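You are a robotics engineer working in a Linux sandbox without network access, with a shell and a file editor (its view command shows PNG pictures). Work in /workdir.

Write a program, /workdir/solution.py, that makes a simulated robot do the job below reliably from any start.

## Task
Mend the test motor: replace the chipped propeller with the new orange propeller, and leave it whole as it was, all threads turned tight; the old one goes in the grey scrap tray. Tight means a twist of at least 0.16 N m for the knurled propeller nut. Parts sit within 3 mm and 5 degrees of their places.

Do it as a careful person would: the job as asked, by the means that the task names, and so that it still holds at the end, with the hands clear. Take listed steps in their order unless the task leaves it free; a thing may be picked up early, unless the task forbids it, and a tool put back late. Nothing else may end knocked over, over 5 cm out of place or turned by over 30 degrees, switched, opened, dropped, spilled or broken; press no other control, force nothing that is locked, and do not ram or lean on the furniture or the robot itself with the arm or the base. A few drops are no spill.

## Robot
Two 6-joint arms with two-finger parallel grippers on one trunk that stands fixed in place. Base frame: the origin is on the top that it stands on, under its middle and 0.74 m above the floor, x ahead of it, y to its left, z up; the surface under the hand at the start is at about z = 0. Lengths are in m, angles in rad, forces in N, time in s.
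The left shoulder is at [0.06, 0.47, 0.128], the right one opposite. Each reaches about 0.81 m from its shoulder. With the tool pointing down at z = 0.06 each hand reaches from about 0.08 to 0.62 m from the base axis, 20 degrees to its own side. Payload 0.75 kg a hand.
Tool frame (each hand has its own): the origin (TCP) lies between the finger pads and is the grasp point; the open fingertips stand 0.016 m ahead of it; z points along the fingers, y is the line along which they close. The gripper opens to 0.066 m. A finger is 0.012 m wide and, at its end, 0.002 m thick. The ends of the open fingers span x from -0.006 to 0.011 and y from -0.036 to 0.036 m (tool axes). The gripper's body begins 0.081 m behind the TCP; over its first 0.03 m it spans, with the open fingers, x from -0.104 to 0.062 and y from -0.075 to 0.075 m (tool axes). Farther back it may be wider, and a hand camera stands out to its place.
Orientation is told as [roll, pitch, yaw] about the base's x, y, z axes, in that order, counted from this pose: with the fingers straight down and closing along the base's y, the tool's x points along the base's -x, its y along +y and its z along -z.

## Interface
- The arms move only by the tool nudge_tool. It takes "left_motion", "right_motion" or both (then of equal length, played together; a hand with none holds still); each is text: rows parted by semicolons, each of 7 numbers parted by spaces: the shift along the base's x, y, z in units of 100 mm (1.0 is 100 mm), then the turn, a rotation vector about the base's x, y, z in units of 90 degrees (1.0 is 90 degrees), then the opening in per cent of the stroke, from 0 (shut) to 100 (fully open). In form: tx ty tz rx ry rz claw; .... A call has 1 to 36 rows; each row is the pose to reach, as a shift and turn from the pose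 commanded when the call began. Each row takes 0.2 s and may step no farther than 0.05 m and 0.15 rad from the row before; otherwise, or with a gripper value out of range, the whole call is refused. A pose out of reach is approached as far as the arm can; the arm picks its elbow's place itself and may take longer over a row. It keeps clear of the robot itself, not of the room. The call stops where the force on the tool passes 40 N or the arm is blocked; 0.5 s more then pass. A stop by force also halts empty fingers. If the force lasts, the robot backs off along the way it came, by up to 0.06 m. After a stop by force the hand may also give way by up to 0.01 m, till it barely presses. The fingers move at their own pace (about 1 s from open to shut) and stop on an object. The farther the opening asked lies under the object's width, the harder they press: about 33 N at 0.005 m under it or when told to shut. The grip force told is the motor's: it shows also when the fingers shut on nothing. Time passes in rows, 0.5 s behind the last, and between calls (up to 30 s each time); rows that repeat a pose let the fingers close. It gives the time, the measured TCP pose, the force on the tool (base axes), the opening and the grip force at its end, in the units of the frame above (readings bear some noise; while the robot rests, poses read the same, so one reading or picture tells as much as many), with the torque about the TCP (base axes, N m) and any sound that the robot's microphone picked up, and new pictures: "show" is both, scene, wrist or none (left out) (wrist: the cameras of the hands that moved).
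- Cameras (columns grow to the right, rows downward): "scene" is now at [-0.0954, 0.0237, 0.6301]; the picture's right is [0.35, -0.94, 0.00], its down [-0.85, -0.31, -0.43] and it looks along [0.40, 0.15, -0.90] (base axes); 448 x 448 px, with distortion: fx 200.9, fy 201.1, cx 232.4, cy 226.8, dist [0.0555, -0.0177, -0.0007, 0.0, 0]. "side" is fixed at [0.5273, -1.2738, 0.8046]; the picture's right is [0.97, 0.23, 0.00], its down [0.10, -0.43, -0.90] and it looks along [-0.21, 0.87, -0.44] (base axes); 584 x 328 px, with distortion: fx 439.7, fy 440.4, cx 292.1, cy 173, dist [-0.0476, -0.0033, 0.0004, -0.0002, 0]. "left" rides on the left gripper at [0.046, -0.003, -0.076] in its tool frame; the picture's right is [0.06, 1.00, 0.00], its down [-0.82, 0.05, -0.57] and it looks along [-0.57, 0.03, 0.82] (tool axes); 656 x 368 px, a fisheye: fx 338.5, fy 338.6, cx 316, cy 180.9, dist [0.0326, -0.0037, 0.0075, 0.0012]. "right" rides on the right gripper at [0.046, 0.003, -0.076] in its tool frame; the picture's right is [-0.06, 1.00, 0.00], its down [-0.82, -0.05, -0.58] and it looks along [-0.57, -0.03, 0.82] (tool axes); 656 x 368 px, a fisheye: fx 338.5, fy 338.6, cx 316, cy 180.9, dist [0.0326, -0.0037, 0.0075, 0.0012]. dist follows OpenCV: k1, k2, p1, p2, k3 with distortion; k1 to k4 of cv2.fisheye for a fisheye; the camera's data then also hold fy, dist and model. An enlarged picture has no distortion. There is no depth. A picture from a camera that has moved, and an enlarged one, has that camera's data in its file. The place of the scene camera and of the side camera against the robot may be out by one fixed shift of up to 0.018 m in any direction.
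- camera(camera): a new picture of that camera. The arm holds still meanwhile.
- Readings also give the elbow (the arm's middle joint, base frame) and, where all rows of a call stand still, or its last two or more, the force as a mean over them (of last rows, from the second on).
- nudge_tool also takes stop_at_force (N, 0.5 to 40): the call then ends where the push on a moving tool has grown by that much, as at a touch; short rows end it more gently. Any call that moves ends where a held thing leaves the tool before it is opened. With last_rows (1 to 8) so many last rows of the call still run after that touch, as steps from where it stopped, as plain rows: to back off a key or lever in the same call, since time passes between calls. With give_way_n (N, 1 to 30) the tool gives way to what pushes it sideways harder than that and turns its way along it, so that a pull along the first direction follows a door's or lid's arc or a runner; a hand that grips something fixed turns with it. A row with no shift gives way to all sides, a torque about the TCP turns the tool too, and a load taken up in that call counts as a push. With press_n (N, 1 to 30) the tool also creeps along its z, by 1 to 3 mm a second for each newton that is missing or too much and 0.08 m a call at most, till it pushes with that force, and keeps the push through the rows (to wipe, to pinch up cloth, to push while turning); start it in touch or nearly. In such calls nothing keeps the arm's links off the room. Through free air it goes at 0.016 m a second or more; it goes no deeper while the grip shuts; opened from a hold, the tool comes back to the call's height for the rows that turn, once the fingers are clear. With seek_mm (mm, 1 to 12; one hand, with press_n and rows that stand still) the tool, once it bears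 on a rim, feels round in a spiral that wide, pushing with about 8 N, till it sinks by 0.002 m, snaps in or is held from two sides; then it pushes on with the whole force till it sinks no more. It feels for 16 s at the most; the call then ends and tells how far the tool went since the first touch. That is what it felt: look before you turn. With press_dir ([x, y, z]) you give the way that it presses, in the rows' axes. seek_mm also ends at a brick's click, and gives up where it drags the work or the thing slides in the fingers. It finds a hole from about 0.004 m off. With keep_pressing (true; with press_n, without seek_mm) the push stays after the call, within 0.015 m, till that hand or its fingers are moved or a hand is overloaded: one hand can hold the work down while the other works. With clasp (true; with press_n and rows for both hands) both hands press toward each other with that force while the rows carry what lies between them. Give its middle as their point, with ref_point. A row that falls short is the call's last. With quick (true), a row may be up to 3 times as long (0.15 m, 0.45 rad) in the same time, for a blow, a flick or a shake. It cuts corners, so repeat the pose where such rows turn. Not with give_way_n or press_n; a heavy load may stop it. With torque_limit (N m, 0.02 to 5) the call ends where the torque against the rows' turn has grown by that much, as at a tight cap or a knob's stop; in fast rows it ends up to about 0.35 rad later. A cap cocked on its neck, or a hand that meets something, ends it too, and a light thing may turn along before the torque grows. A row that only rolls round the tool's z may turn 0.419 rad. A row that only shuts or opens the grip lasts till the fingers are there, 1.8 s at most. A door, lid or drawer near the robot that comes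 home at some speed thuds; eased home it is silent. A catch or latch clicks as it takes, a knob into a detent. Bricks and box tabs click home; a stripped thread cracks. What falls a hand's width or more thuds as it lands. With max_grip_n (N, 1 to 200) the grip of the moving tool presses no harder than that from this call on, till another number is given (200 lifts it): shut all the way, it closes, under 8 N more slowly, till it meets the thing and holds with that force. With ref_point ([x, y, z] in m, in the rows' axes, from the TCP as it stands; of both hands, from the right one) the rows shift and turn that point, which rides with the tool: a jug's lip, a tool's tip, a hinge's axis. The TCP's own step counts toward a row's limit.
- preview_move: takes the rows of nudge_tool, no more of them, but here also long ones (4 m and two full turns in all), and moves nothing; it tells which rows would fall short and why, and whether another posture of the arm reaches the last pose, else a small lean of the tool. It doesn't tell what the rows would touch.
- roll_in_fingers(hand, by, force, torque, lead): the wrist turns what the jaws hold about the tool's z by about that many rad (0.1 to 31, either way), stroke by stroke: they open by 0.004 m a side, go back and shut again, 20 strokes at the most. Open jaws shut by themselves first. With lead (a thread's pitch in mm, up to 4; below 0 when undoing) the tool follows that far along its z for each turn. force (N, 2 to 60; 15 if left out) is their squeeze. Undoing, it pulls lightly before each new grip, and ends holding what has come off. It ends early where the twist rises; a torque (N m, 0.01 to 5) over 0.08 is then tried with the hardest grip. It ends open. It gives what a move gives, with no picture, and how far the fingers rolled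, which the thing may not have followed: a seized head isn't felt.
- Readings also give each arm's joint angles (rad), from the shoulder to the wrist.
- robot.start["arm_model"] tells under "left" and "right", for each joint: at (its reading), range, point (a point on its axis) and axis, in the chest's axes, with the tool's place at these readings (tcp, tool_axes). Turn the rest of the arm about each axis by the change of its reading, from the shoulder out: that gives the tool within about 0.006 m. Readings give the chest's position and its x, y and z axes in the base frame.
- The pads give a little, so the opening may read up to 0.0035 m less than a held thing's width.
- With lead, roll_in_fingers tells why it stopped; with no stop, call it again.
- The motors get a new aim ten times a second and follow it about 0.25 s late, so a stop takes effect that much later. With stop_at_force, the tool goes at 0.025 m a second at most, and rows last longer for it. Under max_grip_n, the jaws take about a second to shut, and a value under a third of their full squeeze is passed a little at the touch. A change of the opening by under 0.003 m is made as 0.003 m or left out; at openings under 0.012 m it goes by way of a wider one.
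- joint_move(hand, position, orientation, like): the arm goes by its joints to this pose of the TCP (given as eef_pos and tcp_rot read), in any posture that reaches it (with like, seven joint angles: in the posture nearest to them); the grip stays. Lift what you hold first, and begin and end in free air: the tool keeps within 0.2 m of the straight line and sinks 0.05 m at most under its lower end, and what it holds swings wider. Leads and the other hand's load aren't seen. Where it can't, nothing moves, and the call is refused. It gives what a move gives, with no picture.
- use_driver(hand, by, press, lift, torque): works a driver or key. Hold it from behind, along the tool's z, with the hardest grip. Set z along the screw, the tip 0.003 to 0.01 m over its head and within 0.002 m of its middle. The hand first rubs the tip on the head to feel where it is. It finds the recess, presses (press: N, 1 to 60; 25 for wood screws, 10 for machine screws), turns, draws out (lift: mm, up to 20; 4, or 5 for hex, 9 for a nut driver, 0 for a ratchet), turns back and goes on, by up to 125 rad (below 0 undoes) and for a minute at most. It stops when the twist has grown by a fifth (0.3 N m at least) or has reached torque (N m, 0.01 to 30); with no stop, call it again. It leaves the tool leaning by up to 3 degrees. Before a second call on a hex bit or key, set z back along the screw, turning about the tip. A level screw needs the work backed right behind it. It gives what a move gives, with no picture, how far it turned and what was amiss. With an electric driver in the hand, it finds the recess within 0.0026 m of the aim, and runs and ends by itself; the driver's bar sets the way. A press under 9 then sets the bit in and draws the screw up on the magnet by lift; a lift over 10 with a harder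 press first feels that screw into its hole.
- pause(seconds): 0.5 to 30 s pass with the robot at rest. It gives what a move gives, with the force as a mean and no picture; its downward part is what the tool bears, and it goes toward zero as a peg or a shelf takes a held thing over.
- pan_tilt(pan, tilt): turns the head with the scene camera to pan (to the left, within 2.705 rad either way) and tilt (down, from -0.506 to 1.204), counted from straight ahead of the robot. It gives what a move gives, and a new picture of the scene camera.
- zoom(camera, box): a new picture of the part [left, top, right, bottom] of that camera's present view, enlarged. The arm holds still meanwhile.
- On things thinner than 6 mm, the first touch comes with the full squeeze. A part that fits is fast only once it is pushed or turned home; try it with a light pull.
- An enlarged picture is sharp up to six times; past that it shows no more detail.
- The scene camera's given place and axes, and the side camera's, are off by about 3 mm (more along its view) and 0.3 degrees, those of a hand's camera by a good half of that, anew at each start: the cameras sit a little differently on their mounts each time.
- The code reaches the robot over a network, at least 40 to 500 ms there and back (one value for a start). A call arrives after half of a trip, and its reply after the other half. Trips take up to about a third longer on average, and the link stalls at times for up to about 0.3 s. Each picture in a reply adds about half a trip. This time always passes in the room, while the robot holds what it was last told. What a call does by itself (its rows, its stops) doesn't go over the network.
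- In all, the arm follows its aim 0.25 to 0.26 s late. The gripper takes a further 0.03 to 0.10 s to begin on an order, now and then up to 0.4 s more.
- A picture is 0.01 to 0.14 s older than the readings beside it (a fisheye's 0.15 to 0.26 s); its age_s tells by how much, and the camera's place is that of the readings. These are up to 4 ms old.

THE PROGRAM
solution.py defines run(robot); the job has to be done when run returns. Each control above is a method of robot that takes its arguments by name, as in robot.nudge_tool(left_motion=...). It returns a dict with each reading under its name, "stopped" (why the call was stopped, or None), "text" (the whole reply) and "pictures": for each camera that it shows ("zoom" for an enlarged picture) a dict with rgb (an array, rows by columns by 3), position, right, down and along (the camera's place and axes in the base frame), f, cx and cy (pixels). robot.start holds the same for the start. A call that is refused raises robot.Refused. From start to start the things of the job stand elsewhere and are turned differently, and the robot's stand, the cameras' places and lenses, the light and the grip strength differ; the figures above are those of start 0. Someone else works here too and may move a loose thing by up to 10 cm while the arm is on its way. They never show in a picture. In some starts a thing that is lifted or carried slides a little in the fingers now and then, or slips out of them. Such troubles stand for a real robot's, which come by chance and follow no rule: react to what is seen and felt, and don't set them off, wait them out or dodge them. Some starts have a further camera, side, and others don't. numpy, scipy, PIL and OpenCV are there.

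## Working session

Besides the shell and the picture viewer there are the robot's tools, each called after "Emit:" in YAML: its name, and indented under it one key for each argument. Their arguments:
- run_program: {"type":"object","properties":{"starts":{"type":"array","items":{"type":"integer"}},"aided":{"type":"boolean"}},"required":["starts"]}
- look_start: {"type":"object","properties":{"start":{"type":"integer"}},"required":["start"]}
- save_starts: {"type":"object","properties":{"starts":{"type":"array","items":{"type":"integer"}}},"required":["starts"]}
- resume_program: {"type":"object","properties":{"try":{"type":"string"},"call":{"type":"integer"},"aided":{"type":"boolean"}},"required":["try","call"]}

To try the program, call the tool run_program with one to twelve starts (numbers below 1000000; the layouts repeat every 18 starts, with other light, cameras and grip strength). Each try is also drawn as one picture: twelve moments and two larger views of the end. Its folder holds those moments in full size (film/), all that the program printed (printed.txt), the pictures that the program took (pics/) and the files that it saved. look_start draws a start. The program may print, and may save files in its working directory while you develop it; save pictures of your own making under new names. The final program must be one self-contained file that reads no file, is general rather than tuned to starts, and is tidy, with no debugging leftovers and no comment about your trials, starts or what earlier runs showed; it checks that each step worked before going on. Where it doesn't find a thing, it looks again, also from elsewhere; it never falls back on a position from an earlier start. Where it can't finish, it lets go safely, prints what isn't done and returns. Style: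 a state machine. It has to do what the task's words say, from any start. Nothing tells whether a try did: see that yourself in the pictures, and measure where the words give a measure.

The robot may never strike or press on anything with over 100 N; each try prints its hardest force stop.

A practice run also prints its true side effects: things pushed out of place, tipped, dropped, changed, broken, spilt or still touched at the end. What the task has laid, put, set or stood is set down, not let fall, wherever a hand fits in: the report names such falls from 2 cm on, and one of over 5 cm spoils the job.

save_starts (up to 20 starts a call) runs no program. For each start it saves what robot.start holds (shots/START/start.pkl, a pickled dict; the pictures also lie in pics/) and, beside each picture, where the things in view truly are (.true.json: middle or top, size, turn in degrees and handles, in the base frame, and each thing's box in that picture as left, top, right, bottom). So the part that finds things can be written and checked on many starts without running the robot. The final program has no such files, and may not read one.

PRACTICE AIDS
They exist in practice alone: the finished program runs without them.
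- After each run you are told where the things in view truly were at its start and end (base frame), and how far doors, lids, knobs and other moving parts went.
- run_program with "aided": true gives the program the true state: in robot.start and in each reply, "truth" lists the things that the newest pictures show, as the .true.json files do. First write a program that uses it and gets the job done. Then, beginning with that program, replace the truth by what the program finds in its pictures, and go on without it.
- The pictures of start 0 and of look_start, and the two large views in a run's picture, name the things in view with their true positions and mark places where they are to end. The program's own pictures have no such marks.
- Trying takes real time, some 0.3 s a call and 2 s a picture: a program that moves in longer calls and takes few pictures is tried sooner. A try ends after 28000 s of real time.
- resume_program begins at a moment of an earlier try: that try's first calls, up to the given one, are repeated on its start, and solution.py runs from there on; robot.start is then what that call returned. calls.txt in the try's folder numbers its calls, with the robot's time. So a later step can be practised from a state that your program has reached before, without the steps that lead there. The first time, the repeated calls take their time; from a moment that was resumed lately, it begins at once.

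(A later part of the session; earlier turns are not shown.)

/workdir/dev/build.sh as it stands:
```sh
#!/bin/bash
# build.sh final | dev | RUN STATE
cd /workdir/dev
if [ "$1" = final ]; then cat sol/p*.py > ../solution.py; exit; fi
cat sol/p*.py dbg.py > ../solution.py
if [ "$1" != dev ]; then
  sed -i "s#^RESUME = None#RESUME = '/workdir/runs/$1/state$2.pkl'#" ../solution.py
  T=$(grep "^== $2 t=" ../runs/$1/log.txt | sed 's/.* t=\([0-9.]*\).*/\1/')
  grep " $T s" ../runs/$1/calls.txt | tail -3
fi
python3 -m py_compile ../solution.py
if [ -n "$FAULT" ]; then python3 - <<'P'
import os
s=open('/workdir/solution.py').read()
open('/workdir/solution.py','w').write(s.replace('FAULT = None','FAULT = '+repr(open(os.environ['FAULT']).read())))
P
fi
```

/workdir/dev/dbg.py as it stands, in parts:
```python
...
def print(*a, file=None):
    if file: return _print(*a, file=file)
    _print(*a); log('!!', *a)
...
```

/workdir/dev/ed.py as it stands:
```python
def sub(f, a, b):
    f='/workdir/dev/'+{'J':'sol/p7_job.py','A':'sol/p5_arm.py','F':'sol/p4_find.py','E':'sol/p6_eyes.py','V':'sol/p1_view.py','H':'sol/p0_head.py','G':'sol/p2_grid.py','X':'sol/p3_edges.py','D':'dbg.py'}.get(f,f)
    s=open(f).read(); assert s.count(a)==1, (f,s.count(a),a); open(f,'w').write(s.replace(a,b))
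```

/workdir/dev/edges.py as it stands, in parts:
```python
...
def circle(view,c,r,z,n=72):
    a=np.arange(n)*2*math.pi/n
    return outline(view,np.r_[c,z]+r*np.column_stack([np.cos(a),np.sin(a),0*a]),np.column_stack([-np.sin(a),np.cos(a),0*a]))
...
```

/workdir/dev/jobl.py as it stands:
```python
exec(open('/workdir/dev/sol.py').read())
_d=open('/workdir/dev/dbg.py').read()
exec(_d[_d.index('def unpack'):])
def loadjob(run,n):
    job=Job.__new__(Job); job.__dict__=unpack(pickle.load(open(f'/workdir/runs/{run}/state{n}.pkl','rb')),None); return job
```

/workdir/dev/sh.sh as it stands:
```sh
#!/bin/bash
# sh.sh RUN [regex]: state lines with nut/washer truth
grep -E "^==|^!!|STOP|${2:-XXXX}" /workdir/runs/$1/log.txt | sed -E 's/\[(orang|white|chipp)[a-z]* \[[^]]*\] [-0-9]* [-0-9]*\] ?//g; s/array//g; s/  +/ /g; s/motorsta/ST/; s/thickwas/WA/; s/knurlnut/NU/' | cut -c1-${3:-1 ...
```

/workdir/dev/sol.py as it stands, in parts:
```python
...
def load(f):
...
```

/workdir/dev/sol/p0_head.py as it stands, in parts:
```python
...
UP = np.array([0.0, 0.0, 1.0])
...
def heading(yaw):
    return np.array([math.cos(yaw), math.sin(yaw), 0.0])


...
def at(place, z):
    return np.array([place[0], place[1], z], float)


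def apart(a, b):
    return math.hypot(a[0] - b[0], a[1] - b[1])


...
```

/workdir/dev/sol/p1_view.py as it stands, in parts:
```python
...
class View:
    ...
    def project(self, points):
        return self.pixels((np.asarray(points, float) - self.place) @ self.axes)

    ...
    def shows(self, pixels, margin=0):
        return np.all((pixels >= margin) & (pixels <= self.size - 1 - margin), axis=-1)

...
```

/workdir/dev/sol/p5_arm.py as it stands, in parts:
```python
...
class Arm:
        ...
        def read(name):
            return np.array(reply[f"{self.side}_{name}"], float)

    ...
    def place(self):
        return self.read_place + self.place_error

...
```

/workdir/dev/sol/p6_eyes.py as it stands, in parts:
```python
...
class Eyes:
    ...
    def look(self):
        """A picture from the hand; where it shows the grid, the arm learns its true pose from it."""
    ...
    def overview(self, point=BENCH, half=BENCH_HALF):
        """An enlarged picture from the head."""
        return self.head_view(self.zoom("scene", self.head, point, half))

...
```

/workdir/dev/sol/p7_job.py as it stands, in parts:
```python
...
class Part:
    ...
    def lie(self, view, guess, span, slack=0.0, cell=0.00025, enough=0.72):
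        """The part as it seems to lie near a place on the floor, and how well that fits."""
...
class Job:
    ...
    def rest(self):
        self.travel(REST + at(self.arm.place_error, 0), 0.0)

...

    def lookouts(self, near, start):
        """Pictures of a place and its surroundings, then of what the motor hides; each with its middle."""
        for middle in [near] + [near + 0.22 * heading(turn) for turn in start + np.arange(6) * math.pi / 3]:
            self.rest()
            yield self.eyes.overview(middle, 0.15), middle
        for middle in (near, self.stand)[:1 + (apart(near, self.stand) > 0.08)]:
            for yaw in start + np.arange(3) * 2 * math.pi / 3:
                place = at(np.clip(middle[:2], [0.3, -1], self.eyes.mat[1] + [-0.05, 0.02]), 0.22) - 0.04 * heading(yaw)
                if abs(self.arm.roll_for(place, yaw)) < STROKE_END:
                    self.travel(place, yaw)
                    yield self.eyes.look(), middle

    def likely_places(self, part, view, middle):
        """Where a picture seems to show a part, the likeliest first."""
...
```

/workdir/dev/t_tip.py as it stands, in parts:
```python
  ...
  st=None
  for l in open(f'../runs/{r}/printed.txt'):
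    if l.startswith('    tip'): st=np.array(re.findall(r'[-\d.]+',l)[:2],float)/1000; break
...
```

Emit:
run_program:
  starts: [725,726,727,728,729,730,731,732,733,734,735,737]
  aided: true

```text
start 725: the program ran to its end; ended at 807 s after 588 calls; force stops 0; side effects: none; picture: runs/075_start725/film.png
truly, at the start (base frame, m): motor test stand middle [0.388, 0.048, 0.061], turned -82.0 degrees; orange propeller middle [0.255, 0.214, 0.006], turned 178.0 degrees; white spinner cone middle [0.388, 0.048, 0.115], turned -82.0 degrees; chipped propeller middle [0.386, 0.058, 0.083], turned -82.0 degrees; scrap top [0.194, -0.119, 0.004], turned -84.0 degrees; grey scrap tray middle [0.194, -0.119, 0.011], turned -84.0 degrees; yellow supply lead middle [0.266, -0.25, 0.003]; yellow plug middle [0.305, -0.29, 0.006], turned -90.0 degrees; leaflet middle [0.597, 0.072, 0.133], turned -92.0 degrees; white plug middle [0.325, -0.343, 0.006], turned -90.0 degrees; white lead middle [0.229, -0.395, 0.002]; white plug middle [0.325, -0.447, 0.006], turned -90.0 degrees
truly, at the end (base frame, m): motor test stand middle [0.388, 0.048, 0.061], turned -82.0 degrees; orange propeller middle [0.387, 0.048, 0.083], turned -82.0 degrees; white spinner cone middle [0.388, 0.048, 0.115], turned -80.0 degrees; chipped propeller middle [0.206, -0.124, 0.01], turned -173.0 degrees; scrap top [0.195, -0.119, 0.004], turned -84.0 degrees; white plug middle [0.325, -0.447, 0.006], turned -90.0 degrees; white lead middle [0.229, -0.395, 0.002]; red plug middle [0.328, -0.493, 0.006], turned -90.0 degrees; white plug middle [0.325, -0.343, 0.006], turned -90.0 degrees; yellow plug middle [0.305, -0.29, 0.006], turned -90.0 degrees; yellow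 supply lead middle [0.266, -0.25, 0.003]; purple hard-case pack middle [0.422, -0.625, 0.028], turned -90.0 degrees; grey scrap tray middle [0.195, -0.119, 0.011], turned -84.0 degrees
The motor is mended.

start 726: the program ran to its end; ended at 628 s after 553 calls; force stops 0; side effects: none; picture: runs/075_start726/film.png
truly, at the start (base frame, m): motor test stand middle [0.289, 0.057, 0.061], turned -107.0 degrees; orange propeller middle [0.254, 0.212, 0.006], turned 178.0 degrees; white spinner cone middle [0.289, 0.057, 0.115], turned -107.0 degrees; chipped propeller middle [0.292, 0.067, 0.083], turned -107.0 degrees; scrap top [0.272, -0.092, 0.004], turned -94.0 degrees; grey scrap tray middle [0.272, -0.092, 0.011], turned -94.0 degrees; yellow supply lead middle [0.316, -0.25, 0.003]; yellow plug middle [0.355, -0.29, 0.006], turned -90.0 degrees; white plug middle [0.375, -0.343, 0.006], turned -90.0 degrees; leaflet middle [0.629, 0.175, 0.133], turned -85.0 degrees; white lead middle [0.279, -0.395, 0.002]
truly, at the end (base frame, m): motor test stand middle [0.289, 0.058, 0.061], turned -107.0 degrees; orange propeller middle [0.289, 0.058, 0.083], turned -108.0 degrees; white spinner cone middle [0.289, 0.058, 0.115], turned -107.0 degrees; chipped propeller middle [0.28, -0.093, 0.01], turned 177.0 degrees; scrap top [0.272, -0.089, 0.004], turned -95.0 degrees; white lead middle [0.279, -0.395, 0.002]; white plug middle [0.375, -0.447, 0.006], turned -90.0 degrees; red plug middle [0.378, -0.493, 0.006], turned -90.0 degrees; white plug middle [0.375, -0.343, 0.006], turned -90.0 degrees; yellow plug middle [0.355, -0.29, 0.006], turned -90.0 degrees; yellow supply lead middle [0.316, -0.25, 0.003]; purple hard-case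 pack middle [0.472, -0.625, 0.028], turned -90.0 degrees; grey scrap tray middle [0.272, -0.089, 0.011], turned -95.0 degrees
The motor is mended.

start 727: the program ran to its end; ended at 767 s after 587 calls; force stops 0; side effects: none; picture: runs/075_start727/film.png
truly, at the start (base frame, m): motor test stand middle [0.315, 0.146, 0.061], turned -25.0 degrees; orange propeller middle [0.296, 0.281, 0.006], turned -6.0 degrees; white spinner cone middle [0.315, 0.146, 0.115], turned -25.0 degrees; chipped propeller middle [0.306, 0.151, 0.083], turned -25.0 degrees; scrap top [0.201, -0.063, 0.004], turned -83.0 degrees; grey scrap tray middle [0.201, -0.063, 0.011], turned -83.0 degrees; yellow supply lead middle [0.266, -0.201, 0.003]; leaflet middle [0.561, 0.04, 0.133], turned -88.0 degrees; yellow plug middle [0.305, -0.24, 0.006], turned -90.0 degrees; white plug middle [0.324, -0.293, 0.006], turned -90.0 degrees; white lead middle [0.229, -0.345, 0.002]
truly, at the end (base frame, m): motor test stand middle [0.315, 0.146, 0.061], turned -25.0 degrees; orange propeller middle [0.314, 0.146, 0.083], turned 154.0 degrees; white spinner cone middle [0.315, 0.146, 0.115], turned -25.0 degrees; chipped propeller middle [0.212, -0.065, 0.01], turned -174.0 degrees; scrap top [0.201, -0.063, 0.004], turned -83.0 degrees; red plug middle [0.328, -0.443, 0.006], turned -90.0 degrees; white plug middle [0.324, -0.397, 0.006], turned -90.0 degrees; white lead middle [0.229, -0.345, 0.002]; white plug middle [0.324, -0.293, 0.006], turned -90.0 degrees; purple hard-case pack middle [0.422, -0.575, 0.028], turned -90.0 degrees; yellow plug middle [0.305, -0.24, 0.006], turned -90.0 degrees; yellow supply lead middle [0.266, -0.201, 0.003]
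The motor is mended.

start 728: the program ran to its end; ended at 739 s after 597 calls; force stops 0; side effects: none; picture: runs/075_start728/film.png
truly, at the start (base frame, m): motor test stand middle [0.369, 0.073, 0.061], turned -64.0 degrees; orange propeller middle [0.24, 0.244, 0.006], turned -21.0 degrees; white spinner cone middle [0.369, 0.073, 0.115], turned -64.0 degrees; chipped propeller middle [0.365, 0.082, 0.083], turned -64.0 degrees; scrap top [0.245, -0.111, 0.004], turned -83.0 degrees; grey scrap tray middle [0.245, -0.111, 0.011], turned -83.0 degrees; yellow supply lead middle [0.316, -0.25, 0.003]; yellow plug middle [0.355, -0.29, 0.006], turned -90.0 degrees; leaflet middle [0.632, 0.106, 0.133], turned -88.0 degrees; white plug middle [0.375, -0.343, 0.006], turned -90.0 degrees; white lead middle [0.279, -0.395, 0.002]; white plug middle [0.375, -0.447, 0.006], turned -90.0 degrees
truly, at the end (base frame, m): motor test stand middle [0.369, 0.074, 0.061], turned -64.0 degrees; orange propeller middle [0.369, 0.073, 0.083], turned -64.0 degrees; white spinner cone middle [0.369, 0.074, 0.115], turned -63.0 degrees; chipped propeller middle [0.258, -0.112, 0.01], turned -170.0 degrees; scrap top [0.245, -0.107, 0.004], turned -82.0 degrees; white lead middle [0.279, -0.395, 0.002]; white plug middle [0.375, -0.447, 0.006], turned -90.0 degrees; red plug middle [0.378, -0.493, 0.006], turned -90.0 degrees; white plug middle [0.375, -0.343, 0.006], turned -90.0 degrees; yellow plug middle [0.355, -0.29, 0.006], turned -90.0 degrees; yellow supply lead middle [0.316, -0.25, 0.003]; purple hard-case pack middle [0.472, -0.625, 0.028], turned -90.0 degrees; grey scrap tray middle [0.245, -0.107, 0.011], turned -82.0 degrees
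The motor is mended.

start 729: the program ran to its end; ended at 871 s after 611 calls; force stops 0; side effects: none; picture: runs/075_start729/film.png
truly, at the start (base frame, m): motor test stand middle [0.444, 0.047, 0.061], turned -98.0 degrees; orange propeller middle [0.198, 0.113, 0.006], turned 167.0 degrees; white spinner cone middle [0.444, 0.047, 0.115], turned -98.0 degrees; chipped propeller middle [0.446, 0.056, 0.083], turned -98.0 degrees; scrap top [0.294, -0.122, 0.004], turned -88.0 degrees; grey scrap tray middle [0.294, -0.122, 0.011], turned -88.0 degrees; yellow supply lead middle [0.316, -0.25, 0.003]; yellow plug middle [0.355, -0.29, 0.006], turned -90.0 degrees; white plug middle [0.375, -0.343, 0.006], turned -90.0 degrees; white lead middle [0.279, -0.395, 0.002]; leaflet middle [0.653, 0.069, 0.133], turned -90.0 degrees; white plug middle [0.375, -0.447, 0.006], turned -90.0 degrees; red plug middle [0.378, -0.493, 0.006], turned -90.0 degrees
truly, at the end (base frame, m): motor test stand middle [0.444, 0.047, 0.061], turned -98.0 degrees; orange propeller middle [0.444, 0.047, 0.083], turned -99.0 degrees; white spinner cone middle [0.444, 0.047, 0.115], turned -93.0 degrees; chipped propeller middle [0.304, -0.132, 0.01], turned -170.0 degrees; scrap top [0.293, -0.12, 0.004], turned -88.0 degrees; white lead middle [0.279, -0.395, 0.002]; white plug middle [0.375, -0.447, 0.006], turned -90.0 degrees; red plug middle [0.378, -0.493, 0.006], turned -90.0 degrees; white plug middle [0.375, -0.343, 0.006], turned -90.0 degrees; yellow plug middle [0.355, -0.29, 0.006], turned -90.0 degrees; yellow supply lead middle [0.316, -0.25, 0.003]; purple hard-case pack middle [0.472, -0.625, 0.028], turned -90.0 degrees; grey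 scrap tray middle [0.293, -0.12, 0.011], turned -88.0 degrees
The motor is mended.

start 730: the program ran to its end; ended at 786 s after 592 calls; force stops 0; side effects: none; picture: runs/075_start730/film.png
truly, at the start (base frame, m): motor test stand middle [0.344, 0.117, 0.061], turned -66.0 degrees; orange propeller middle [0.254, 0.319, 0.006], turned -39.0 degrees; white spinner cone middle [0.344, 0.117, 0.115], turned -66.0 degrees; chipped propeller middle [0.34, 0.126, 0.083], turned -66.0 degrees; scrap top [0.23, -0.069, 0.004], turned -72.0 degrees; grey scrap tray middle [0.23, -0.069, 0.011], turned -72.0 degrees; yellow supply lead middle [0.266, -0.251, 0.003]; leaflet middle [0.566, 0.057, 0.133], turned -88.0 degrees; yellow plug middle [0.305, -0.29, 0.006], turned -90.0 degrees; white plug middle [0.324, -0.343, 0.006], turned -90.0 degrees
truly, at the end (base frame, m): motor test stand middle [0.344, 0.117, 0.061], turned -66.0 degrees; orange propeller middle [0.344, 0.117, 0.083], turned 114.0 degrees; white spinner cone middle [0.344, 0.117, 0.115], turned -66.0 degrees; chipped propeller middle [0.242, -0.068, 0.01], turned -161.0 degrees; scrap top [0.23, -0.069, 0.004], turned -72.0 degrees; white plug middle [0.324, -0.447, 0.006], turned -90.0 degrees; white lead middle [0.229, -0.395, 0.002]; white plug middle [0.324, -0.343, 0.006], turned -90.0 degrees; red plug middle [0.328, -0.493, 0.006], turned -90.0 degrees; yellow plug middle [0.305, -0.29, 0.006], turned -90.0 degrees; yellow supply lead middle [0.266, -0.251, 0.003]; purple hard-case pack middle [0.422, -0.625, 0.028], turned -90.0 degrees; grey scrap tray middle [0.23, -0.069, 0.011], turned -72.0 degrees
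The motor is mended.

start 731: the program ran to its end; ended at 675 s after 560 calls; force stops 0; side effects: none; picture: runs/075_start731/film.png
truly, at the start (base frame, m): motor test stand middle [0.344, 0.16, 0.061], turned -71.0 degrees; orange propeller middle [0.367, 0.332, 0.006], turned -1.0 degrees; white spinner cone middle [0.344, 0.16, 0.115], turned -71.0 degrees; chipped propeller middle [0.341, 0.169, 0.083], turned -71.0 degrees; scrap top [0.292, 0.012, 0.004], turned -91.0 degrees; purple hard-case pack middle [0.472, -0.525, 0.028], turned -90.0 degrees; red plug middle [0.378, -0.393, 0.006], turned -90.0 degrees; white plug middle [0.374, -0.347, 0.006], turned -90.0 degrees; white lead middle [0.279, -0.295, 0.002]; white plug middle [0.374, -0.243, 0.006], turned -90.0 degrees; yellow plug middle [0.355, -0.19, 0.006], turned -90.0 degrees; leaflet middle [0.623, 0.198, 0.133], turned -91.0 degrees; yellow supply lead middle [0.316, -0.151, 0.003]; green receiver battery middle [0.358, -0.85, 0.015], turned -6.0 degrees; orange receiver middle [0.258, -0.85, 0.009], turned -170.0 degrees
truly, at the end (base frame, m): motor test stand middle [0.343, 0.161, 0.061], turned -72.0 degrees; orange propeller middle [0.342, 0.162, 0.083], turned 109.0 degrees; white spinner cone middle [0.343, 0.161, 0.115], turned -70.0 degrees; chipped propeller middle [0.302, 0.01, 0.01], turned 178.0 degrees; scrap top [0.292, 0.012, 0.004], turned -91.0 degrees; purple hard-case pack middle [0.472, -0.525, 0.028], turned -90.0 degrees; red plug middle [0.378, -0.393, 0.006], turned -90.0 degrees; white plug middle [0.374, -0.347, 0.006], turned -90.0 degrees; white lead middle [0.279, -0.295, 0.002]; white plug middle [0.374, -0.243, 0.006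], turned -90.0 degrees; yellow plug middle [0.355, -0.19, 0.006], turned -90.0 degrees; yellow supply lead middle [0.316, -0.151, 0.003]; green receiver battery middle [0.358, -0.85, 0.015], turned -6.0 degrees; orange receiver middle [0.258, -0.85, 0.009], turned -170.0 degrees
The motor is mended.

start 732: the program ran to its end; ended at 774 s after 590 calls; force stops 0; side effects: none; picture: runs/075_start732/film.png
truly, at the start (base frame, m): motor test stand middle [0.375, 0.141, 0.061], turned -92.0 degrees; orange propeller middle [0.365, 0.355, 0.006], turned -48.0 degrees; white spinner cone middle [0.375, 0.141, 0.115], turned -92.0 degrees; chipped propeller middle [0.375, 0.151, 0.083], turned -92.0 degrees; scrap top [0.229, -0.085, 0.004], turned -66.0 degrees; white plug middle [0.374, -0.447, 0.006], turned -90.0 degrees; red plug middle [0.378, -0.493, 0.006], turned -90.0 degrees; white plug middle [0.374, -0.343, 0.006], turned -90.0 degrees; white lead middle [0.279, -0.395, 0.002]; purple hard-case pack middle [0.472, -0.625, 0.028], turned -90.0 degrees; yellow plug middle [0.355, -0.29, 0.006], turned -90.0 degrees; yellow supply lead middle [0.316, -0.251, 0.003]
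truly, at the end (base frame, m): motor test stand middle [0.374, 0.142, 0.061], turned -92.0 degrees; orange propeller middle [0.375, 0.142, 0.083], turned 89.0 degrees; white spinner cone middle [0.374, 0.142, 0.115], turned -90.0 degrees; chipped propeller middle [0.24, -0.085, 0.01], turned -155.0 degrees; scrap top [0.229, -0.086, 0.004], turned -66.0 degrees; white plug middle [0.374, -0.447, 0.006], turned -90.0 degrees; red plug middle [0.378, -0.493, 0.006], turned -90.0 degrees; white plug middle [0.374, -0.343, 0.006], turned -90.0 degrees; white lead middle [0.279, -0.395, 0.002]; purple hard-case pack middle [0.472, -0.625, 0.028], turned -90.0 degrees; yellow plug middle [0.355, -0.29, 0.006], turned -90.0 degrees; yellow supply lead middle [0.316, -0.251, 0.003]
The motor is mended.

start 733: the program ran to its end; ended at 862 s after 569 calls; force stops 0; side effects: none; picture: runs/075_start733/film.png
truly, at the start (base frame, m): motor test stand middle [0.326, 0.129, 0.061], turned -97.0 degrees; orange propeller middle [0.274, 0.304, 0.006], turned 30.0 degrees; white spinner cone middle [0.326, 0.129, 0.115], turned -97.0 degrees; chipped propeller middle [0.327, 0.139, 0.083], turned -97.0 degrees; scrap top [0.277, -0.07, 0.004], turned -73.0 degrees; red plug middle [0.378, -0.493, 0.006], turned -90.0 degrees; white plug middle [0.374, -0.447, 0.006], turned -90.0 degrees; white plug middle [0.374, -0.343, 0.006], turned -90.0 degrees; white lead middle [0.279, -0.395, 0.002]; purple hard-case pack middle [0.472, -0.625, 0.028], turned -90.0 degrees; yellow plug middle [0.355, -0.29, 0.006], turned -90.0 degrees; yellow supply lead middle [0.316, -0.251, 0.003]; leaflet middle [0.618, 0.117, 0.133], turned -87.0 degrees
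truly, at the end (base frame, m): motor test stand middle [0.324, 0.131, 0.061], turned -98.0 degrees; orange propeller middle [0.324, 0.132, 0.083], turned -98.0 degrees; white spinner cone middle [0.324, 0.131, 0.115], turned -97.0 degrees; chipped propeller middle [0.286, -0.07, 0.01], turned -162.0 degrees; scrap top [0.277, -0.07, 0.004], turned -73.0 degrees; white plug middle [0.374, -0.447, 0.006], turned -90.0 degrees; red plug middle [0.378, -0.493, 0.006], turned -90.0 degrees; white plug middle [0.374, -0.343, 0.006], turned -90.0 degrees; white lead middle [0.279, -0.395, 0.002]; purple hard-case pack middle [0.472, -0.625, 0.028], turned -90.0 degrees; yellow plug middle [0.355, -0.29, 0.006], turned -90.0 degrees; yellow supply lead middle [0.316, -0.251, 0.003]
The motor is mended.

start 734: the program ran to its end; ended at 706 s after 591 calls; force stops 0; side effects: none; picture: runs/075_start734/film.png
truly, at the start (base frame, m): motor test stand middle [0.411, 0.073, 0.061], turned -110.0 degrees; orange propeller middle [0.337, 0.238, 0.006], turned -176.0 degrees; white spinner cone middle [0.411, 0.073, 0.115], turned -110.0 degrees; chipped propeller middle [0.414, 0.082, 0.083], turned -110.0 degrees; scrap top [0.285, -0.098, 0.004], turned -77.0 degrees; grey scrap tray middle [0.285, -0.098, 0.011], turned -77.0 degrees; yellow supply lead middle [0.316, -0.251, 0.003]; yellow plug middle [0.355, -0.29, 0.006], turned -90.0 degrees; leaflet middle [0.624, -0.004, 0.133], turned -88.0 degrees; white plug middle [0.374, -0.343, 0.006], turned -90.0 degrees; white lead middle [0.279, -0.395, 0.002]; white plug middle [0.374, -0.447, 0.006], turned -90.0 degrees
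truly, at the end (base frame, m): motor test stand middle [0.41, 0.074, 0.061], turned -110.0 degrees; orange propeller middle [0.411, 0.074, 0.083], turned 70.0 degrees; white spinner cone middle [0.41, 0.074, 0.115], turned -110.0 degrees; chipped propeller middle [0.275, -0.106, 0.01], turned 14.0 degrees; scrap top [0.285, -0.098, 0.004], turned -77.0 degrees; white lead middle [0.279, -0.395, 0.002]; white plug middle [0.374, -0.447, 0.006], turned -90.0 degrees; red plug middle [0.378, -0.493, 0.006], turned -90.0 degrees; white plug middle [0.374, -0.343, 0.006], turned -90.0 degrees; yellow plug middle [0.355, -0.29, 0.006], turned -90.0 degrees; yellow supply lead middle [0.316, -0.251, 0.003]; purple hard-case pack middle [0.472, -0.625, 0.028], turned -90.0 degrees; grey scrap tray middle [0.285, -0.098, 0.011], turned -77.0 degrees
The motor is mended.

start 735: the program ran to its end; ended at 1475 s after 988 calls; force stops 0; side effects: none; picture: runs/075_start735/film.png
truly, at the start (base frame, m): motor test stand middle [0.382, 0.099, 0.061], turned -67.0 degrees; orange propeller middle [0.33, 0.285, 0.006], turned 151.0 degrees; white spinner cone middle [0.382, 0.099, 0.115], turned -67.0 degrees; chipped propeller middle [0.379, 0.108, 0.083], turned -67.0 degrees; scrap top [0.263, -0.123, 0.004], turned -76.0 degrees; grey scrap tray middle [0.263, -0.123, 0.011], turned -76.0 degrees; yellow supply lead middle [0.316, -0.25, 0.003]; yellow plug middle [0.355, -0.29, 0.006], turned -90.0 degrees; leaflet middle [0.618, 0.097, 0.133], turned -86.0 degrees; white plug middle [0.375, -0.343, 0.006], turned -90.0 degrees; white lead middle [0.279, -0.395, 0.002]
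truly, at the end (base frame, m): motor test stand middle [0.383, 0.098, 0.061], turned -67.0 degrees; orange propeller middle [0.382, 0.099, 0.083], turned -67.0 degrees; white spinner cone middle [0.383, 0.098, 0.115], turned -68.0 degrees; chipped propeller middle [0.275, -0.123, 0.01], turned -164.0 degrees; scrap top [0.262, -0.12, 0.004], turned -76.0 degrees; white lead middle [0.279, -0.395, 0.002]; white plug middle [0.375, -0.447, 0.006], turned -90.0 degrees; red plug middle [0.378, -0.493, 0.006], turned -90.0 degrees; white plug middle [0.375, -0.343, 0.006], turned -90.0 degrees; yellow plug middle [0.355, -0.29, 0.006], turned -90.0 degrees; yellow supply lead middle [0.316, -0.25, 0.003]; purple hard-case pack middle [0.472, -0.625, 0.028], turned -90.0 degrees; grey scrap tray middle [0.262, -0.12, 0.011], turned -76.0 degrees
The new propeller is not straight, so it has to come off again.
The motor is mended.

start 737: the program ran to its end; ended at 708 s after 559 calls; force stops 0; side effects: none; picture: runs/075_start737/film.png
truly, at the start (base frame, m): motor test stand middle [0.265, 0.255, 0.061], turned -146.0 degrees; orange propeller middle [0.412, 0.281, 0.006], turned 99.0 degrees; white spinner cone middle [0.265, 0.255, 0.115], turned -146.0 degrees; chipped propeller middle [0.273, 0.26, 0.083], turned -146.0 degrees; scrap top [0.342, 0.029, 0.004], turned -102.0 degrees; purple hard-case pack middle [0.472, -0.525, 0.028], turned -90.0 degrees; red plug middle [0.378, -0.393, 0.006], turned -90.0 degrees; white plug middle [0.374, -0.347, 0.006], turned -90.0 degrees; white lead middle [0.279, -0.295, 0.002]; white plug middle [0.374, -0.243, 0.006], turned -90.0 degrees; yellow plug middle [0.355, -0.19, 0.006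], turned -90.0 degrees; yellow supply lead middle [0.316, -0.151, 0.003]; green receiver battery middle [0.358, -0.85, 0.015], turned -6.0 degrees
truly, at the end (base frame, m): motor test stand middle [0.265, 0.254, 0.061], turned -146.0 degrees; orange propeller middle [0.265, 0.255, 0.083], turned 34.0 degrees; white spinner cone middle [0.265, 0.254, 0.115], turned -146.0 degrees; chipped propeller middle [0.348, 0.025, 0.01], turned 166.0 degrees; scrap top [0.342, 0.029, 0.004], turned -102.0 degrees; purple hard-case pack middle [0.472, -0.525, 0.028], turned -90.0 degrees; red plug middle [0.378, -0.393, 0.006], turned -90.0 degrees; white plug middle [0.374, -0.347, 0.006], turned -90.0 degrees; white lead middle [0.279, -0.295, 0.002]; white plug middle [0.374, -0.243, 0.006], turned -90.0 degrees; yellow plug middle [0.355, -0.19, 0.006], turned -90.0 degrees; yellow supply lead middle [0.316, -0.151, 0.003]; green receiver battery middle [0.358, -0.85, 0.015], turned -6.0 degrees
The motor is mended.
```

```bash
cd /workdir/dev; grep '^==\|!!' ../runs/075_start735/log.txt | sed 's/\[whitecon[^]]*\] [-0-9]* [0-9]*\]//; s/\[chipppro[^]]*\] [-0-9]* [0-9]*\]//; s/\[motorsta[^]]*\]/[st/' | cut -c1-130 | sed -n 11,22p; grep stance ../runs/075_start735/log.txt | tail -1; awk '/SCREW_ON nut/{c++} c==1' ../runs/075_start735/log.txt | grep -v 'slide\|find \|creep\|recog\|tip \|onshaft' | cut -c1-130 | awk '/^== /{n++} n<2' | grep -v 'roll.* 2.85 2.8\|settle' | head -70
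```

```text
== 11 t=393.8 PICK_UP new propeller [st -67 0] [orangpro [330. 285.   6.] 151 0]   [knurlnut [454. 304.   7.] 131 0] [thickwas [39
== 12 t=418.6 PUT_ON new propeller [st -67 0] [orangpro [330. 283. 171.] 151 0]   [knurlnut [454. 304.   7.] 131 0] [thickwas [394
== 13 t=455.6 PICK_UP washer [st -67 0] [orangpro [382.  99.  83.] -67 0]   [knurlnut [454. 304.   7.] 131 0] [thickwas [394. 324.
== 14 t=488.0 PUT_ON washer [st -67 0] [orangpro [382.  99.  83.] -67 0]   [knurlnut [454. 304.   7.] 131 0] [thickwas [398. 325. 
== 15 t=529.5 PICK_UP nut [st -67 0] [orangpro [382.  99.  83.] -67 0]   [knurlnut [454. 304.   7.] 131 0] [thickwas [383.  99.  9
== 16 t=562.8 PUT_ON nut [st -67 0] [orangpro [382.  99.  83.] -67 0]   [knurlnut [454. 303. 173.] 129 0] [thickwas [383.  99.  93
== 17 t=598.0 SCREW_ON nut [st -67 0] [orangpro [382.  99.  83.] -67 0]   [knurlnut [383.  98. 112.] 40 0] [thickwas [383.  99.  9
!! The new propeller is not straight, so it has to come off again.
== 18 t=753.5 UNSCREW nut [st -67 0] [orangpro [382.  99.  83.] -73 0]   [knurlnut [383.  98. 104.] 46 0] [thickwas [382.  98.  93
== 19 t=898.2 TAKE_OFF nut [st -67 0] [orangpro [382.  99.  83.] -73 0]   [knurlnut [382.  98. 112.] 161 0] [thickwas [383.  98.  
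== 20 t=933.0 SET_ASIDE nut [st -67 0] [orangpro [382.  99.  83.] -73 0]   [knurlnut [382.  99. 135.] 161 0] [thickwas [383.  98. 
== 21 t=961.9 TAKE_OFF washer [st -67 0] [orangpro [382.  99.  83.] -73 0]   [knurlnut [455. 304.   7.] -109 0] [thickwas [383.  9
    stance [112.9   0. ] mount [-1.2 -0.7  0.6] 0.92 mat [ 223. -178.  571.  368.]
== 17 t=598.0 SCREW_ON nut [motorsta [383.  98.  61.] -67 0] [orangpro [382.  99.  83.] -67 0] [whitecon [276. 219.  24.] -169 0] 
    look 601.8 True [15.7 -4.5  1.2] [-1.1  0.2  4.3] tcp [397.7  96.6 148.4]
    look 608.2 True [15.4 -4.5  1.3] [-1.1  0.2  4.4] tcp [398.9  94.  113.6]
    grip 611.7 0.0 24.4 tcp [399.3  94.1 113. ] F [ 6.6 -7.2  4.5]
    roll 617.3 -2.85 -2.834 T 0.06 tcp [399.6  94.8 110.9] F [-2.7  2.7 -0.1] 22.8
    grip 618.7 36.0 35.8 tcp [399.2  93.7 112.6] F [-4.7  6.2 -3.2]
    look 623.6 True [15.7 -4.7  1.4] [-1.1  0.2  4.3] tcp [400.5  93.5 112.8]
    grip 628.6 0.0 25.0 tcp [400.   93.6 116.2] F [-3.9  4.9 -2. ]
    roll 634.2 -2.85 -2.835 T 0.05 tcp [399.8  94.7 115.3] F [ 1.5  0.1 -1.4] 24.6
    grip 635.6 36.0 35.6 tcp [400.3  94.3 115.5] F [ 4.9 -5.3  0.6]
    look 640.7 True [15.5 -4.6  1.2] [-1.1  0.2  4.3] tcp [400.3  93.7 117.4]
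    grip 649.7 0.0 25.2 tcp [399.9  93.3 116. ] F [ 2.6 -2.   0.4]
    roll 655.4 -2.85 -2.847 T 0.03 tcp [400.3  94.5 115.5] F [-3.9  6.5 -0.2] 24.8
    grip 656.8 36.0 35.8 tcp [400.3  94.4 115.5] F [-0.4 -0.4 -0.1]
    look 661.6 True [15.5 -4.8  1.5] [-1.1  0.2  4.3] tcp [399.9  93.8 116.1]
    grip 665.6 0.0 25.4 tcp [399.7  93.9 114.6] F [ 4.4 -5.1  2.4]
    roll 671.2 -2.85 -2.838 T 0.04 tcp [400.   94.6 114. ] F [-0.2  0.8  0.2] 25.2
    grip 672.6 36.0 36.2 tcp [400.2  94.8 114. ] F [ 0.  -1.1 -0.2]
    look 677.5 True [15.5 -4.6  1.2] [-1.1  0.2  4.4] tcp [400.   95.2 114.1]
    grip 681.6 0.0 24.6 tcp [399.7  93.6 116.1] F [ 6.2 -5.9  1.1]
    roll 685.6 -2.85 -2.839 T 0.07 tcp [400.   94.6 115.3] F [ 5.2 -5.4 -0.2] 24.6
    grip 687.0 36.0 35.6 tcp [399.6  94.3 115.4] F [ 0.8 -0.7 -1.9]
    look 691.9 True [15.5 -4.4  1.3] [-1.1  0.2  4.3] tcp [399.4  94.5 116.9]
    grip 696.9 0.0 25.0 tcp [399.6  94.  115.8] F [-6.3  5.9 -5.9]
    roll 704.7 -2.85 -2.844 T 0.02 tcp [399.6  94.9 115.3] F [-6.2  7.2 -4.9] 25.0
    grip 706.1 36.0 35.6 tcp [399.2  94.6 115.7] F [-0.9 -0.2 -2.8]
    look 711.0 True [15.5 -4.7  1.3] [-1.1  0.2  4.3] tcp [399.5  94.2 116.3]
    grip 716.0 0.0 25.2 tcp [399.   94.4 114.9] F [-1.1  1.1  0.4]
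      STOP 723.3 nudge_tool stopped in row 20 (left hand): the torque grew by the amount asked; the commanded pose is now the meas
    roll 723.3 -2.85 -0.888 T -0.09 tcp [398.9  94.5 114.3] F [ 1.1 -0.8  2.3] 25.2
    grip 725.7 36.0 36.0 tcp [398.7  94.8 114.5] F [ 1.8 -1.6 -0.4]
    look 729.9 True [15.9 -4.4  1.3] [-1.1  0.2  4.4] tcp [399.2  94.7 114.4]
    roll 735.0 2.73 2.737 T 0.07 tcp [398.8  92.9 115.4] F [-4.   5.9 -1.7] 36.0
    roll 736.0 2.68 2.684 T 0.06 tcp [398.9  92.8 115.5] F [-6.3  7.7 -1. ] 36.0
    roll 737.0 2.63 2.634 T 0.04 tcp [398.8  92.8 115.5] F [-3.7  5.  -1.2] 36.0
    roll 738.0 2.58 2.584 T 0.04 tcp [398.8  92.7 115.5] F [-3.6  4.8 -1.2] 36.0
    grip 740.0 0.0 24.4 tcp [399.8  93.  115.4] F [ 7.3 -5.2  3.5]
    roll 741.0 2.53 2.545 T 0.13 tcp [399.7  93.  115.4] F [ 3.4 -2.8  1. ] 24.4
    roll 742.0 2.48 2.496 T 0.17 tcp [399.7  93.  115.3] F [ 2.7 -2.7  0.8] 24.4
    roll 743.0 2.43 2.449 T 0.21 tcp [399.6  93.  115.3] F [ 3.1 -2.4  0.9] 24.4
    roll 744.0 2.38 2.405 T 0.21 tcp [399.5  93.  115.3] F [ 7.3 -9.   6.4] 24.4
    roll 745.0 2.33 2.356 T 0.28 tcp [399.4  93.  115.3] F [ 6.2 -5.8  2.8] 24.4
    roll 746.0 2.28 2.307 T 0.3 tcp [399.3  92.9 115.3] F [-4.   4.3 -0.6] 24.4
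    grip 747.2 36.0 36.4 tcp [399.3  93.  115. ] F [ 2.1 -1.9  0.6]
    look 753.5 True [15.8 -4.7  1.2] [-1.   0.3  4.3] tcp [397.1  97.1 159.3]
    plate [399.6  93.6] 112.7 0.42
    blades 107.2 0.5
!! The new propeller is not straight, so it has to come off again.
```

```bash
cd /workdir/runs; for d in 05[5-9]_* 06[0-9]_* 07[02345]_*; do [ -f $d/printed.txt ] || continue; grep -q '^FAULT = [^N]' $d/solution.py 2>/dev/null && continue; grep -q "^RESUME = '" $d/solution.py 2>/dev/null && continue; echo RUN; grep -H 'no longer\|left the tool\|slipped\|closed to\|met something\|does not\|cannot\|moved\|stopped' $d/printed.txt | sed 's#/printed.txt##' | cut -c1-130 | sort -u | head -4; done > /tmp/all.txt; grep -c RUN /tmp/all.txt; grep -v RUN /tmp/all.txt
```

```text
78
056_start301:SCREW_ON (nut): the motor does not show where it was
056_start303:SEARCH (nut): it cannot be found
056_start303:SET_ASIDE (nut): a move was stopped (stopped in row 14 (left hand): the held thing left the tool; the commanded pose 
056_start305:PICK_UP (nut): a move was stopped (stopped in row 6 (left hand): the held thing left the tool; the commanded pose is 
056_start305:While getting clear: it is no longer in the fingers
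056_start307:SEARCH (nut): it cannot be found
056_start307:SET_ASIDE (nut): a move was stopped (stopped in row 3 (left hand): the held thing left the tool; the commanded pose i
065_start401:SEARCH (new propeller): it cannot be found
065_start401:While looking for the new propeller: the hand cannot get at that place
065_start409:PICK_UP (nut): a move was stopped (stopped in row 2 (left hand): the arm was blocked (upper arm on something outside)
065_start409:PICK_UP (nut): a move was stopped (stopped in row 7 (left hand): the held thing left the tool; the commanded pose is 
067_start509:PICK_UP (nut): a move was stopped (stopped in row 5 (left hand): the held thing left the tool; the commanded pose is 
070_start508:TAKE_OFF (nut): a move was stopped (stopped in row 1 (left hand): the held thing left the tool; the commanded pose is
070_start510:PICK_UP (nut): a move was stopped (stopped in row 7 (left hand): the held thing left the tool; the commanded pose is 
070_start510:TURN_OVER (nut): a move was stopped (stopped in row 7 (left hand): the held thing left the tool; the commanded pose i
074_start725:UNSCREW (nut): the motor does not show where it was
```

```bash
cd /workdir/dev; ./sh.sh 071_start1 '^==|!!|AFTER|likely|lie ' 190 | tail -42
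```

```text
== 1 t=0.0 SURVEY 
== 2 t=11.5 TAKE_OFF spinner [ST [273. 125. 61.] -114 0] 
== 3 t=31.9 SET_ASIDE spinner [ST [273. 126. 61.] -113 0] 
== 4 t=53.9 UNSCREW nut [ST [273. 126. 61.] -113 0] 
== 5 t=161.1 TAKE_OFF nut [ST [273. 125. 61.] -113 0] [NU [273. 125. 112.] 3 0] [WA [273. 125. 93.] -113 0]
== 6 t=189.9 SET_ASIDE nut [ST [273. 125. 61.] -113 0] [NU [270. 127. 135.] 5 0] [WA [273. 125. 93.] -113 0]
!! SET_ASIDE (nut): DROPPED
== 7 t=201.8 SEARCH nut [ST [273. 125. 61.] -113 0] [NU [ 126. -105. 13.] 32 90] [WA [273. 126. 93.] -113 0]
 likely []
 likely []
 likely []
 likely []
 likely []
 likely []
 likely []
 likely []
 likely []
 likely []
 likely []
 likely []
 likely []
 AFTER_SEARCH 1 331.8 (331.8, ([ 126., -105., 13.]), 32, 90) stand [289. 121. 0.]
!! SEARCH (nut): it cannot be found
== 8 t=331.8 SEARCH nut [ST [273. 125. 61.] -113 0] [NU [ 126. -105. 13.] 32 90] [WA [273. 126. 93.] -113 0]
 likely []
 likely []
 likely []
 likely []
 likely []
 likely []
 likely []
 likely []
 likely []
 likely []
 likely []
 likely []
 likely []
 AFTER_SEARCH 1 471.6 (471.6, ([ 126., -105., 13.]), 32, 90) stand [289. 121. 0.]
```

```bash
cd /workdir/dev; cat > t_r1.py <<'P'
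exec(open('jobl.py').read())
job=loadjob('071_start1',7); nut=job.nut; ims=[]
true=np.array([0.126,-0.105,0])+at(job.stand,0)-[0.273,0.125,0]
for f in sorted(glob.glob('/workdir/runs/071_start1/pics/*_zoom.png')):
    v=load(f)
    if not v.t or v.t<201 or v.t>332 or v.place[2]<0.5 or not v.shows(v.project(true),10): continue
    seen,score=nut.lie(v,true+[0.01,0.01,0],0.04,cell=0.0007)
    print(f[-12:],v.t,np.round((seen.place-true)*1000),round(seen.tilt,2),round(score,2))
    im=np.ascontiguousarray(v.rgb); q=v.project(true+0.013*UP); cv2.circle(im,(int(q[0]),int(q[1])),25,(255,0,0),1); ims.append(cv2.resize(im,(448,448)))
cv2.imwrite('tmp_m.png',np.hstack(ims[:3])[:,:,::-1])
P
python3 t_r1.py; sed -n '/^def find_tipped/,/^def [a-z_]*(.*xx/p' sol/p4_find.py | head -70
```

```text
186_zoom.png 211.7 [ 2.  0. -0.] 1.49 0.77
def find_tipped(view, shape, guess, span, slack, cell):
    """A ring that leans or stands on its rim near a place on the floor: its place, yaw and tilt, and its fit."""
    plan = Plan(view, guess + shape[1] * UP, span + 0.025, cell)
    field = edge_field(view, plan)

    def best(near, span, yaw, tilt):
        points, tangents, weights = tipped_edges(view, shape, near, yaw, tilt)
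        points, ahead = (view.along_ray(points + step * tangents, plan.z) for step in (0, 1e-4))
        weights = weights * np.linalg.norm(ahead - points, axis=1)
        score = votes(field, cell, points - near, unit(ahead - points) * np.sqrt(weights / weights.mean())[:, None])
        place, score = plan.best(np.where(plan.distance(near) <= span, score, -1))
        return at(place, near[2]), yaw, tilt, score

    poses = [(yaw, tilt) for tilt in (0.55, 1.05) for yaw in np.arange(16) * math.pi / 8]
    poses += [(yaw, math.pi / 2) for yaw in np.arange(12) * math.pi / 12]
    place, yaw, tilt, _ = max((best(guess, span, *pose) for pose in poses), key=lambda entry: entry[3])
    reach = max(2, round(0.001 * view.focal[0] / np.linalg.norm(place - view.place)))

    def model(x):
        return view.outline(*tipped_edges(view, shape, place + x[:3], yaw + x[3], tilt + x[4])[:2])

    x, _ = fit_edges(view, model, [0.003, 0.003, max(slack, 1e-5), 0.2, 0.1], (reach + 1, reach))
    return best(place + x[:3], cell, yaw + x[3], tilt + x[4])


def countersink(view, middle, bore):
    """How clearly a second edge shows round a bore."""
    radii = bore + np.arange(-14, 86) * 0.00005
    spokes = circles(np.zeros(3), [1.0])[0][:, None] * radii[:, None]
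    tones = sample(cv2.GaussianBlur(view.tone, (0, 0), 0.8), view.project(middle + spokes))
    edges = np.linalg.norm(tones[:, 4:] - tones[:, :-4], axis=2)
    near, face = edges[:, :44], edges[:, 54:]
    second = np.where(np.abs(np.arange(44) - near.argmax(1)[:, None]) > 8, near, 0)
    return float(np.median(second.max(1) - face.max(1)))


def spinner_outline(view, top):
    """Pixels and outward normals of the outline of a spinner with its point at top."""
    depth = SPINNER_SHAPE[-1, 0]
    surface = np.vstack([circles(UP * (z - depth), [r], 90)[0] for z, r in SPINNER_SHAPE])
    pixels = view.project(top + surface)
    normals = circles(np.zeros(3), [1.0], 90)[0][:, :2]
    return pixels[(pixels @ normals.T).argmax(0)], normals


def find_spinner(view, guess, span, slack=0.0):
    """The point of an upright spinner near a guess whose height is known within slack, and how well it fits."""
    pixels, _ = spinner_outline(view, guess)
    middle = guess - UP * SPINNER_SHAPE[-1, 0] / 2
    rim = view.along_ray(view.place + view.rays(pixels), middle[2])
    sides = np.roll(rim, -3, 0) - np.roll(rim, 3, 0)
    plan = Plan(view, middle, span + 0.045, 0.0007)
    score = votes(edge_field(view, plan), plan.cell, rim - middle, unit(sides))
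    score += 0.5 * mean_over(plan.draw(greyness(view.rgb)), plan.cell, 0.8 * (rim - middle))
    top = at(plan.best(np.where(plan.distance(middle) <= span, score, -1))[0], guess[2])
    x, share = fit_edges(view, lambda x: spinner_outline(view, top + x), [0.003, 0.003, max(slack, 1e-5)], (10, 6, 4))
    return top + x, share


def likeness(before, after, place, half):
    """How alike two pictures show the edges round a place (up to one)."""
    plans = [(view, Plan(view, place, half, 0.001)) for view in (before, after)]
    a, b = (np.ravel(edge_field(view, plan)) for view, plan in plans)
    return float(a @ b / np.linalg.norm(a) / np.linalg.norm(b))
```

View /workdir/dev/tmp_m.png

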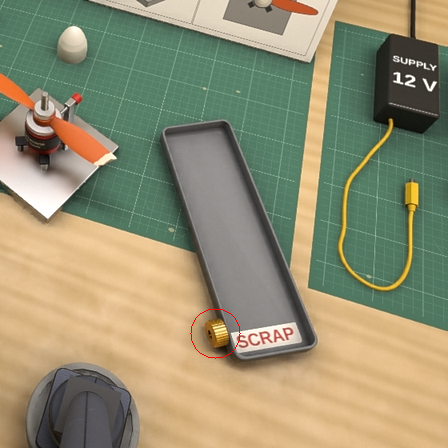

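```bash
cd /workdir/dev; python3 - <<'P'
from ed import sub
sub('J', '''    def lookouts(self, near, start):
        """Pictures of a place and its surroundings, then of what the motor hides; each with its middle."""
        for middle in [near] + [near + 0.22 * heading(turn) for turn in start + np.arange(6) * math.pi / 3]:
            self.rest()
            yield self.eyes.overview(middle, 0.15), middle
''', '''    def views_round(self, near, radius, start):
        """Pictures from the head of the places on a circle that lie ahead and about within reach."""
        for turn in start + np.linspace(0, 2 * math.pi, max(1, round(radius / 0.035)), endpoint=False):
            middle = near + radius * heading(turn)
            if not radius or middle[0] > -0.05 and apart(middle, self.arm.shoulder) < 0.72:
                self.rest()
                yield self.eyes.overview(middle, 0.15), middle

    def lookouts(self, near, start):
        """Pictures of a place and its surroundings, of what the motor hides, then farther off; each with its middle."""
        for radius in (0, 0.22):
            yield from self.views_round(near, radius, start)
''')
sub('J', '''                    yield self.eyes.look(), middle
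''', '''                    yield self.eyes.look(), middle
        yield from self.views_round(near, 0.42, start)
''')
P
awk 'length > 120 {print FILENAME": "FNR}' sol/*.py; ./build.sh 071_start1 7
```

```text
149 201.8 s nudge_tool
```

Emit:
resume_program:
  try: "071_start1"
  call: 149
  aided: true

```text
start 1: the program ran to its end; ended at 1921 s after 599 calls; force stops 0; side effects: none; picture: runs/076_start1/film.png
truly, at the start (base frame, m): motor test stand middle [0.273, 0.125, 0.061], turned -114.0 degrees; orange propeller middle [0.361, 0.307, 0.006], turned -30.0 degrees; white spinner cone middle [0.273, 0.125, 0.115], turned -114.0 degrees; chipped propeller middle [0.277, 0.134, 0.083], turned -114.0 degrees; scrap top [0.241, -0.099, 0.004], turned -62.0 degrees; red plug middle [0.378, -0.493, 0.006], turned -90.0 degrees; white plug middle [0.374, -0.447, 0.006], turned -90.0 degrees; white plug middle [0.374, -0.343, 0.006], turned -90.0 degrees; purple hard-case pack middle [0.472, -0.625, 0.028], turned -90.0 degrees; white lead middle [0.279, -0.395, 0.002]; yellow plug middle [0.355, -0.29, 0.006], turned -90.0 degrees; yellow supply lead middle [0.316, -0.251, 0.003]
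truly, at the end (base frame, m): motor test stand middle [0.273, 0.125, 0.061], turned -113.0 degrees; orange propeller middle [0.361, 0.307, 0.006], turned -30.0 degrees; thick washer middle [0.273, 0.126, 0.093], turned -113.0 degrees; knurled propeller nut middle [0.126, -0.105, 0.013], turned 32.0 degrees; white spinner cone middle [0.434, 0.137, 0.024], turned 68.0 degrees; chipped propeller middle [0.277, 0.134, 0.083], turned -113.0 degrees; scrap top [0.242, -0.1, 0.004], turned -62.0 degrees; red plug middle [0.378, -0.493, 0.006], turned -90.0 degrees; white plug middle [0.374, -0.447, 0.006], turned -90.0 degrees; white plug middle [0.374, -0.343, 0.006], turned -90.0 degrees; white lead middle [0.279, -0.395, 0.002]; purple hard-case pack middle [0.472, -0.625, 0.028], turned -90.0 degrees; yellow plug middle [0.355, -0.29, 0.006], turned -90.0 degrees; yellow supply lead middle [0.316, -0.251, 0.003]; grey scrap tray middle [0.242, -0.1, 0.011], turned -62.0 degrees
While looking for the nut: a move was stopped (stopped in row 7 (left hand): the arm was blocked; the commanded pose is now the measured one)
While looking for the nut: the hand cannot get at that place
While looking for the nut: the hand cannot get at that place
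SEARCH (nut): it cannot be found
While looking for the nut: a move was stopped (stopped in row 7 (left hand): the arm was blocked; the commanded pose is now the measured one)
While looking for the nut: the hand cannot get at that place
SEARCH (nut): it cannot be found
While looking for the nut: the hand cannot get at that place
SEARCH (nut): it cannot be found
While looking for the nut: the hand cannot get at that place
While looking for the nut: the hand cannot get at that place
SEARCH (nut): it cannot be found
While looking for the nut: the hand cannot get at that place
SEARCH (nut): it cannot be found
While looking for the nut: the hand cannot get at that place
SEARCH (nut): it cannot be found
While looking for the nut: the hand cannot get at that place
While looking for the nut: the hand cannot get at that place
SEARCH (nut): it cannot be found
While looking for the nut: the hand cannot get at that place
SEARCH (nut): it cannot be found
While looking for the nut: a move was stopped (stopped in row 9 (left hand): the arm was blocked (upper arm on something outside); the commanded pose is now the measured one)
While looking for the nut: the hand cannot get at that place
SEARCH (nut): it cannot be found
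While looking for the nut: a move was stopped (stopped in row 9 (left hand): the arm was blocked; the commanded pose is now the measured one)
While looking for the nut: the hand cannot get at that place
While looking for the nut: the hand cannot get at that place
SEARCH (nut): it cannot be found
Not done: the new propeller is not on the motor; the nut is not on the motor; the spinner is not on the motor; the chipped propeller is not in the tray; the nut is not tight; the spinner has not snapped home.
```

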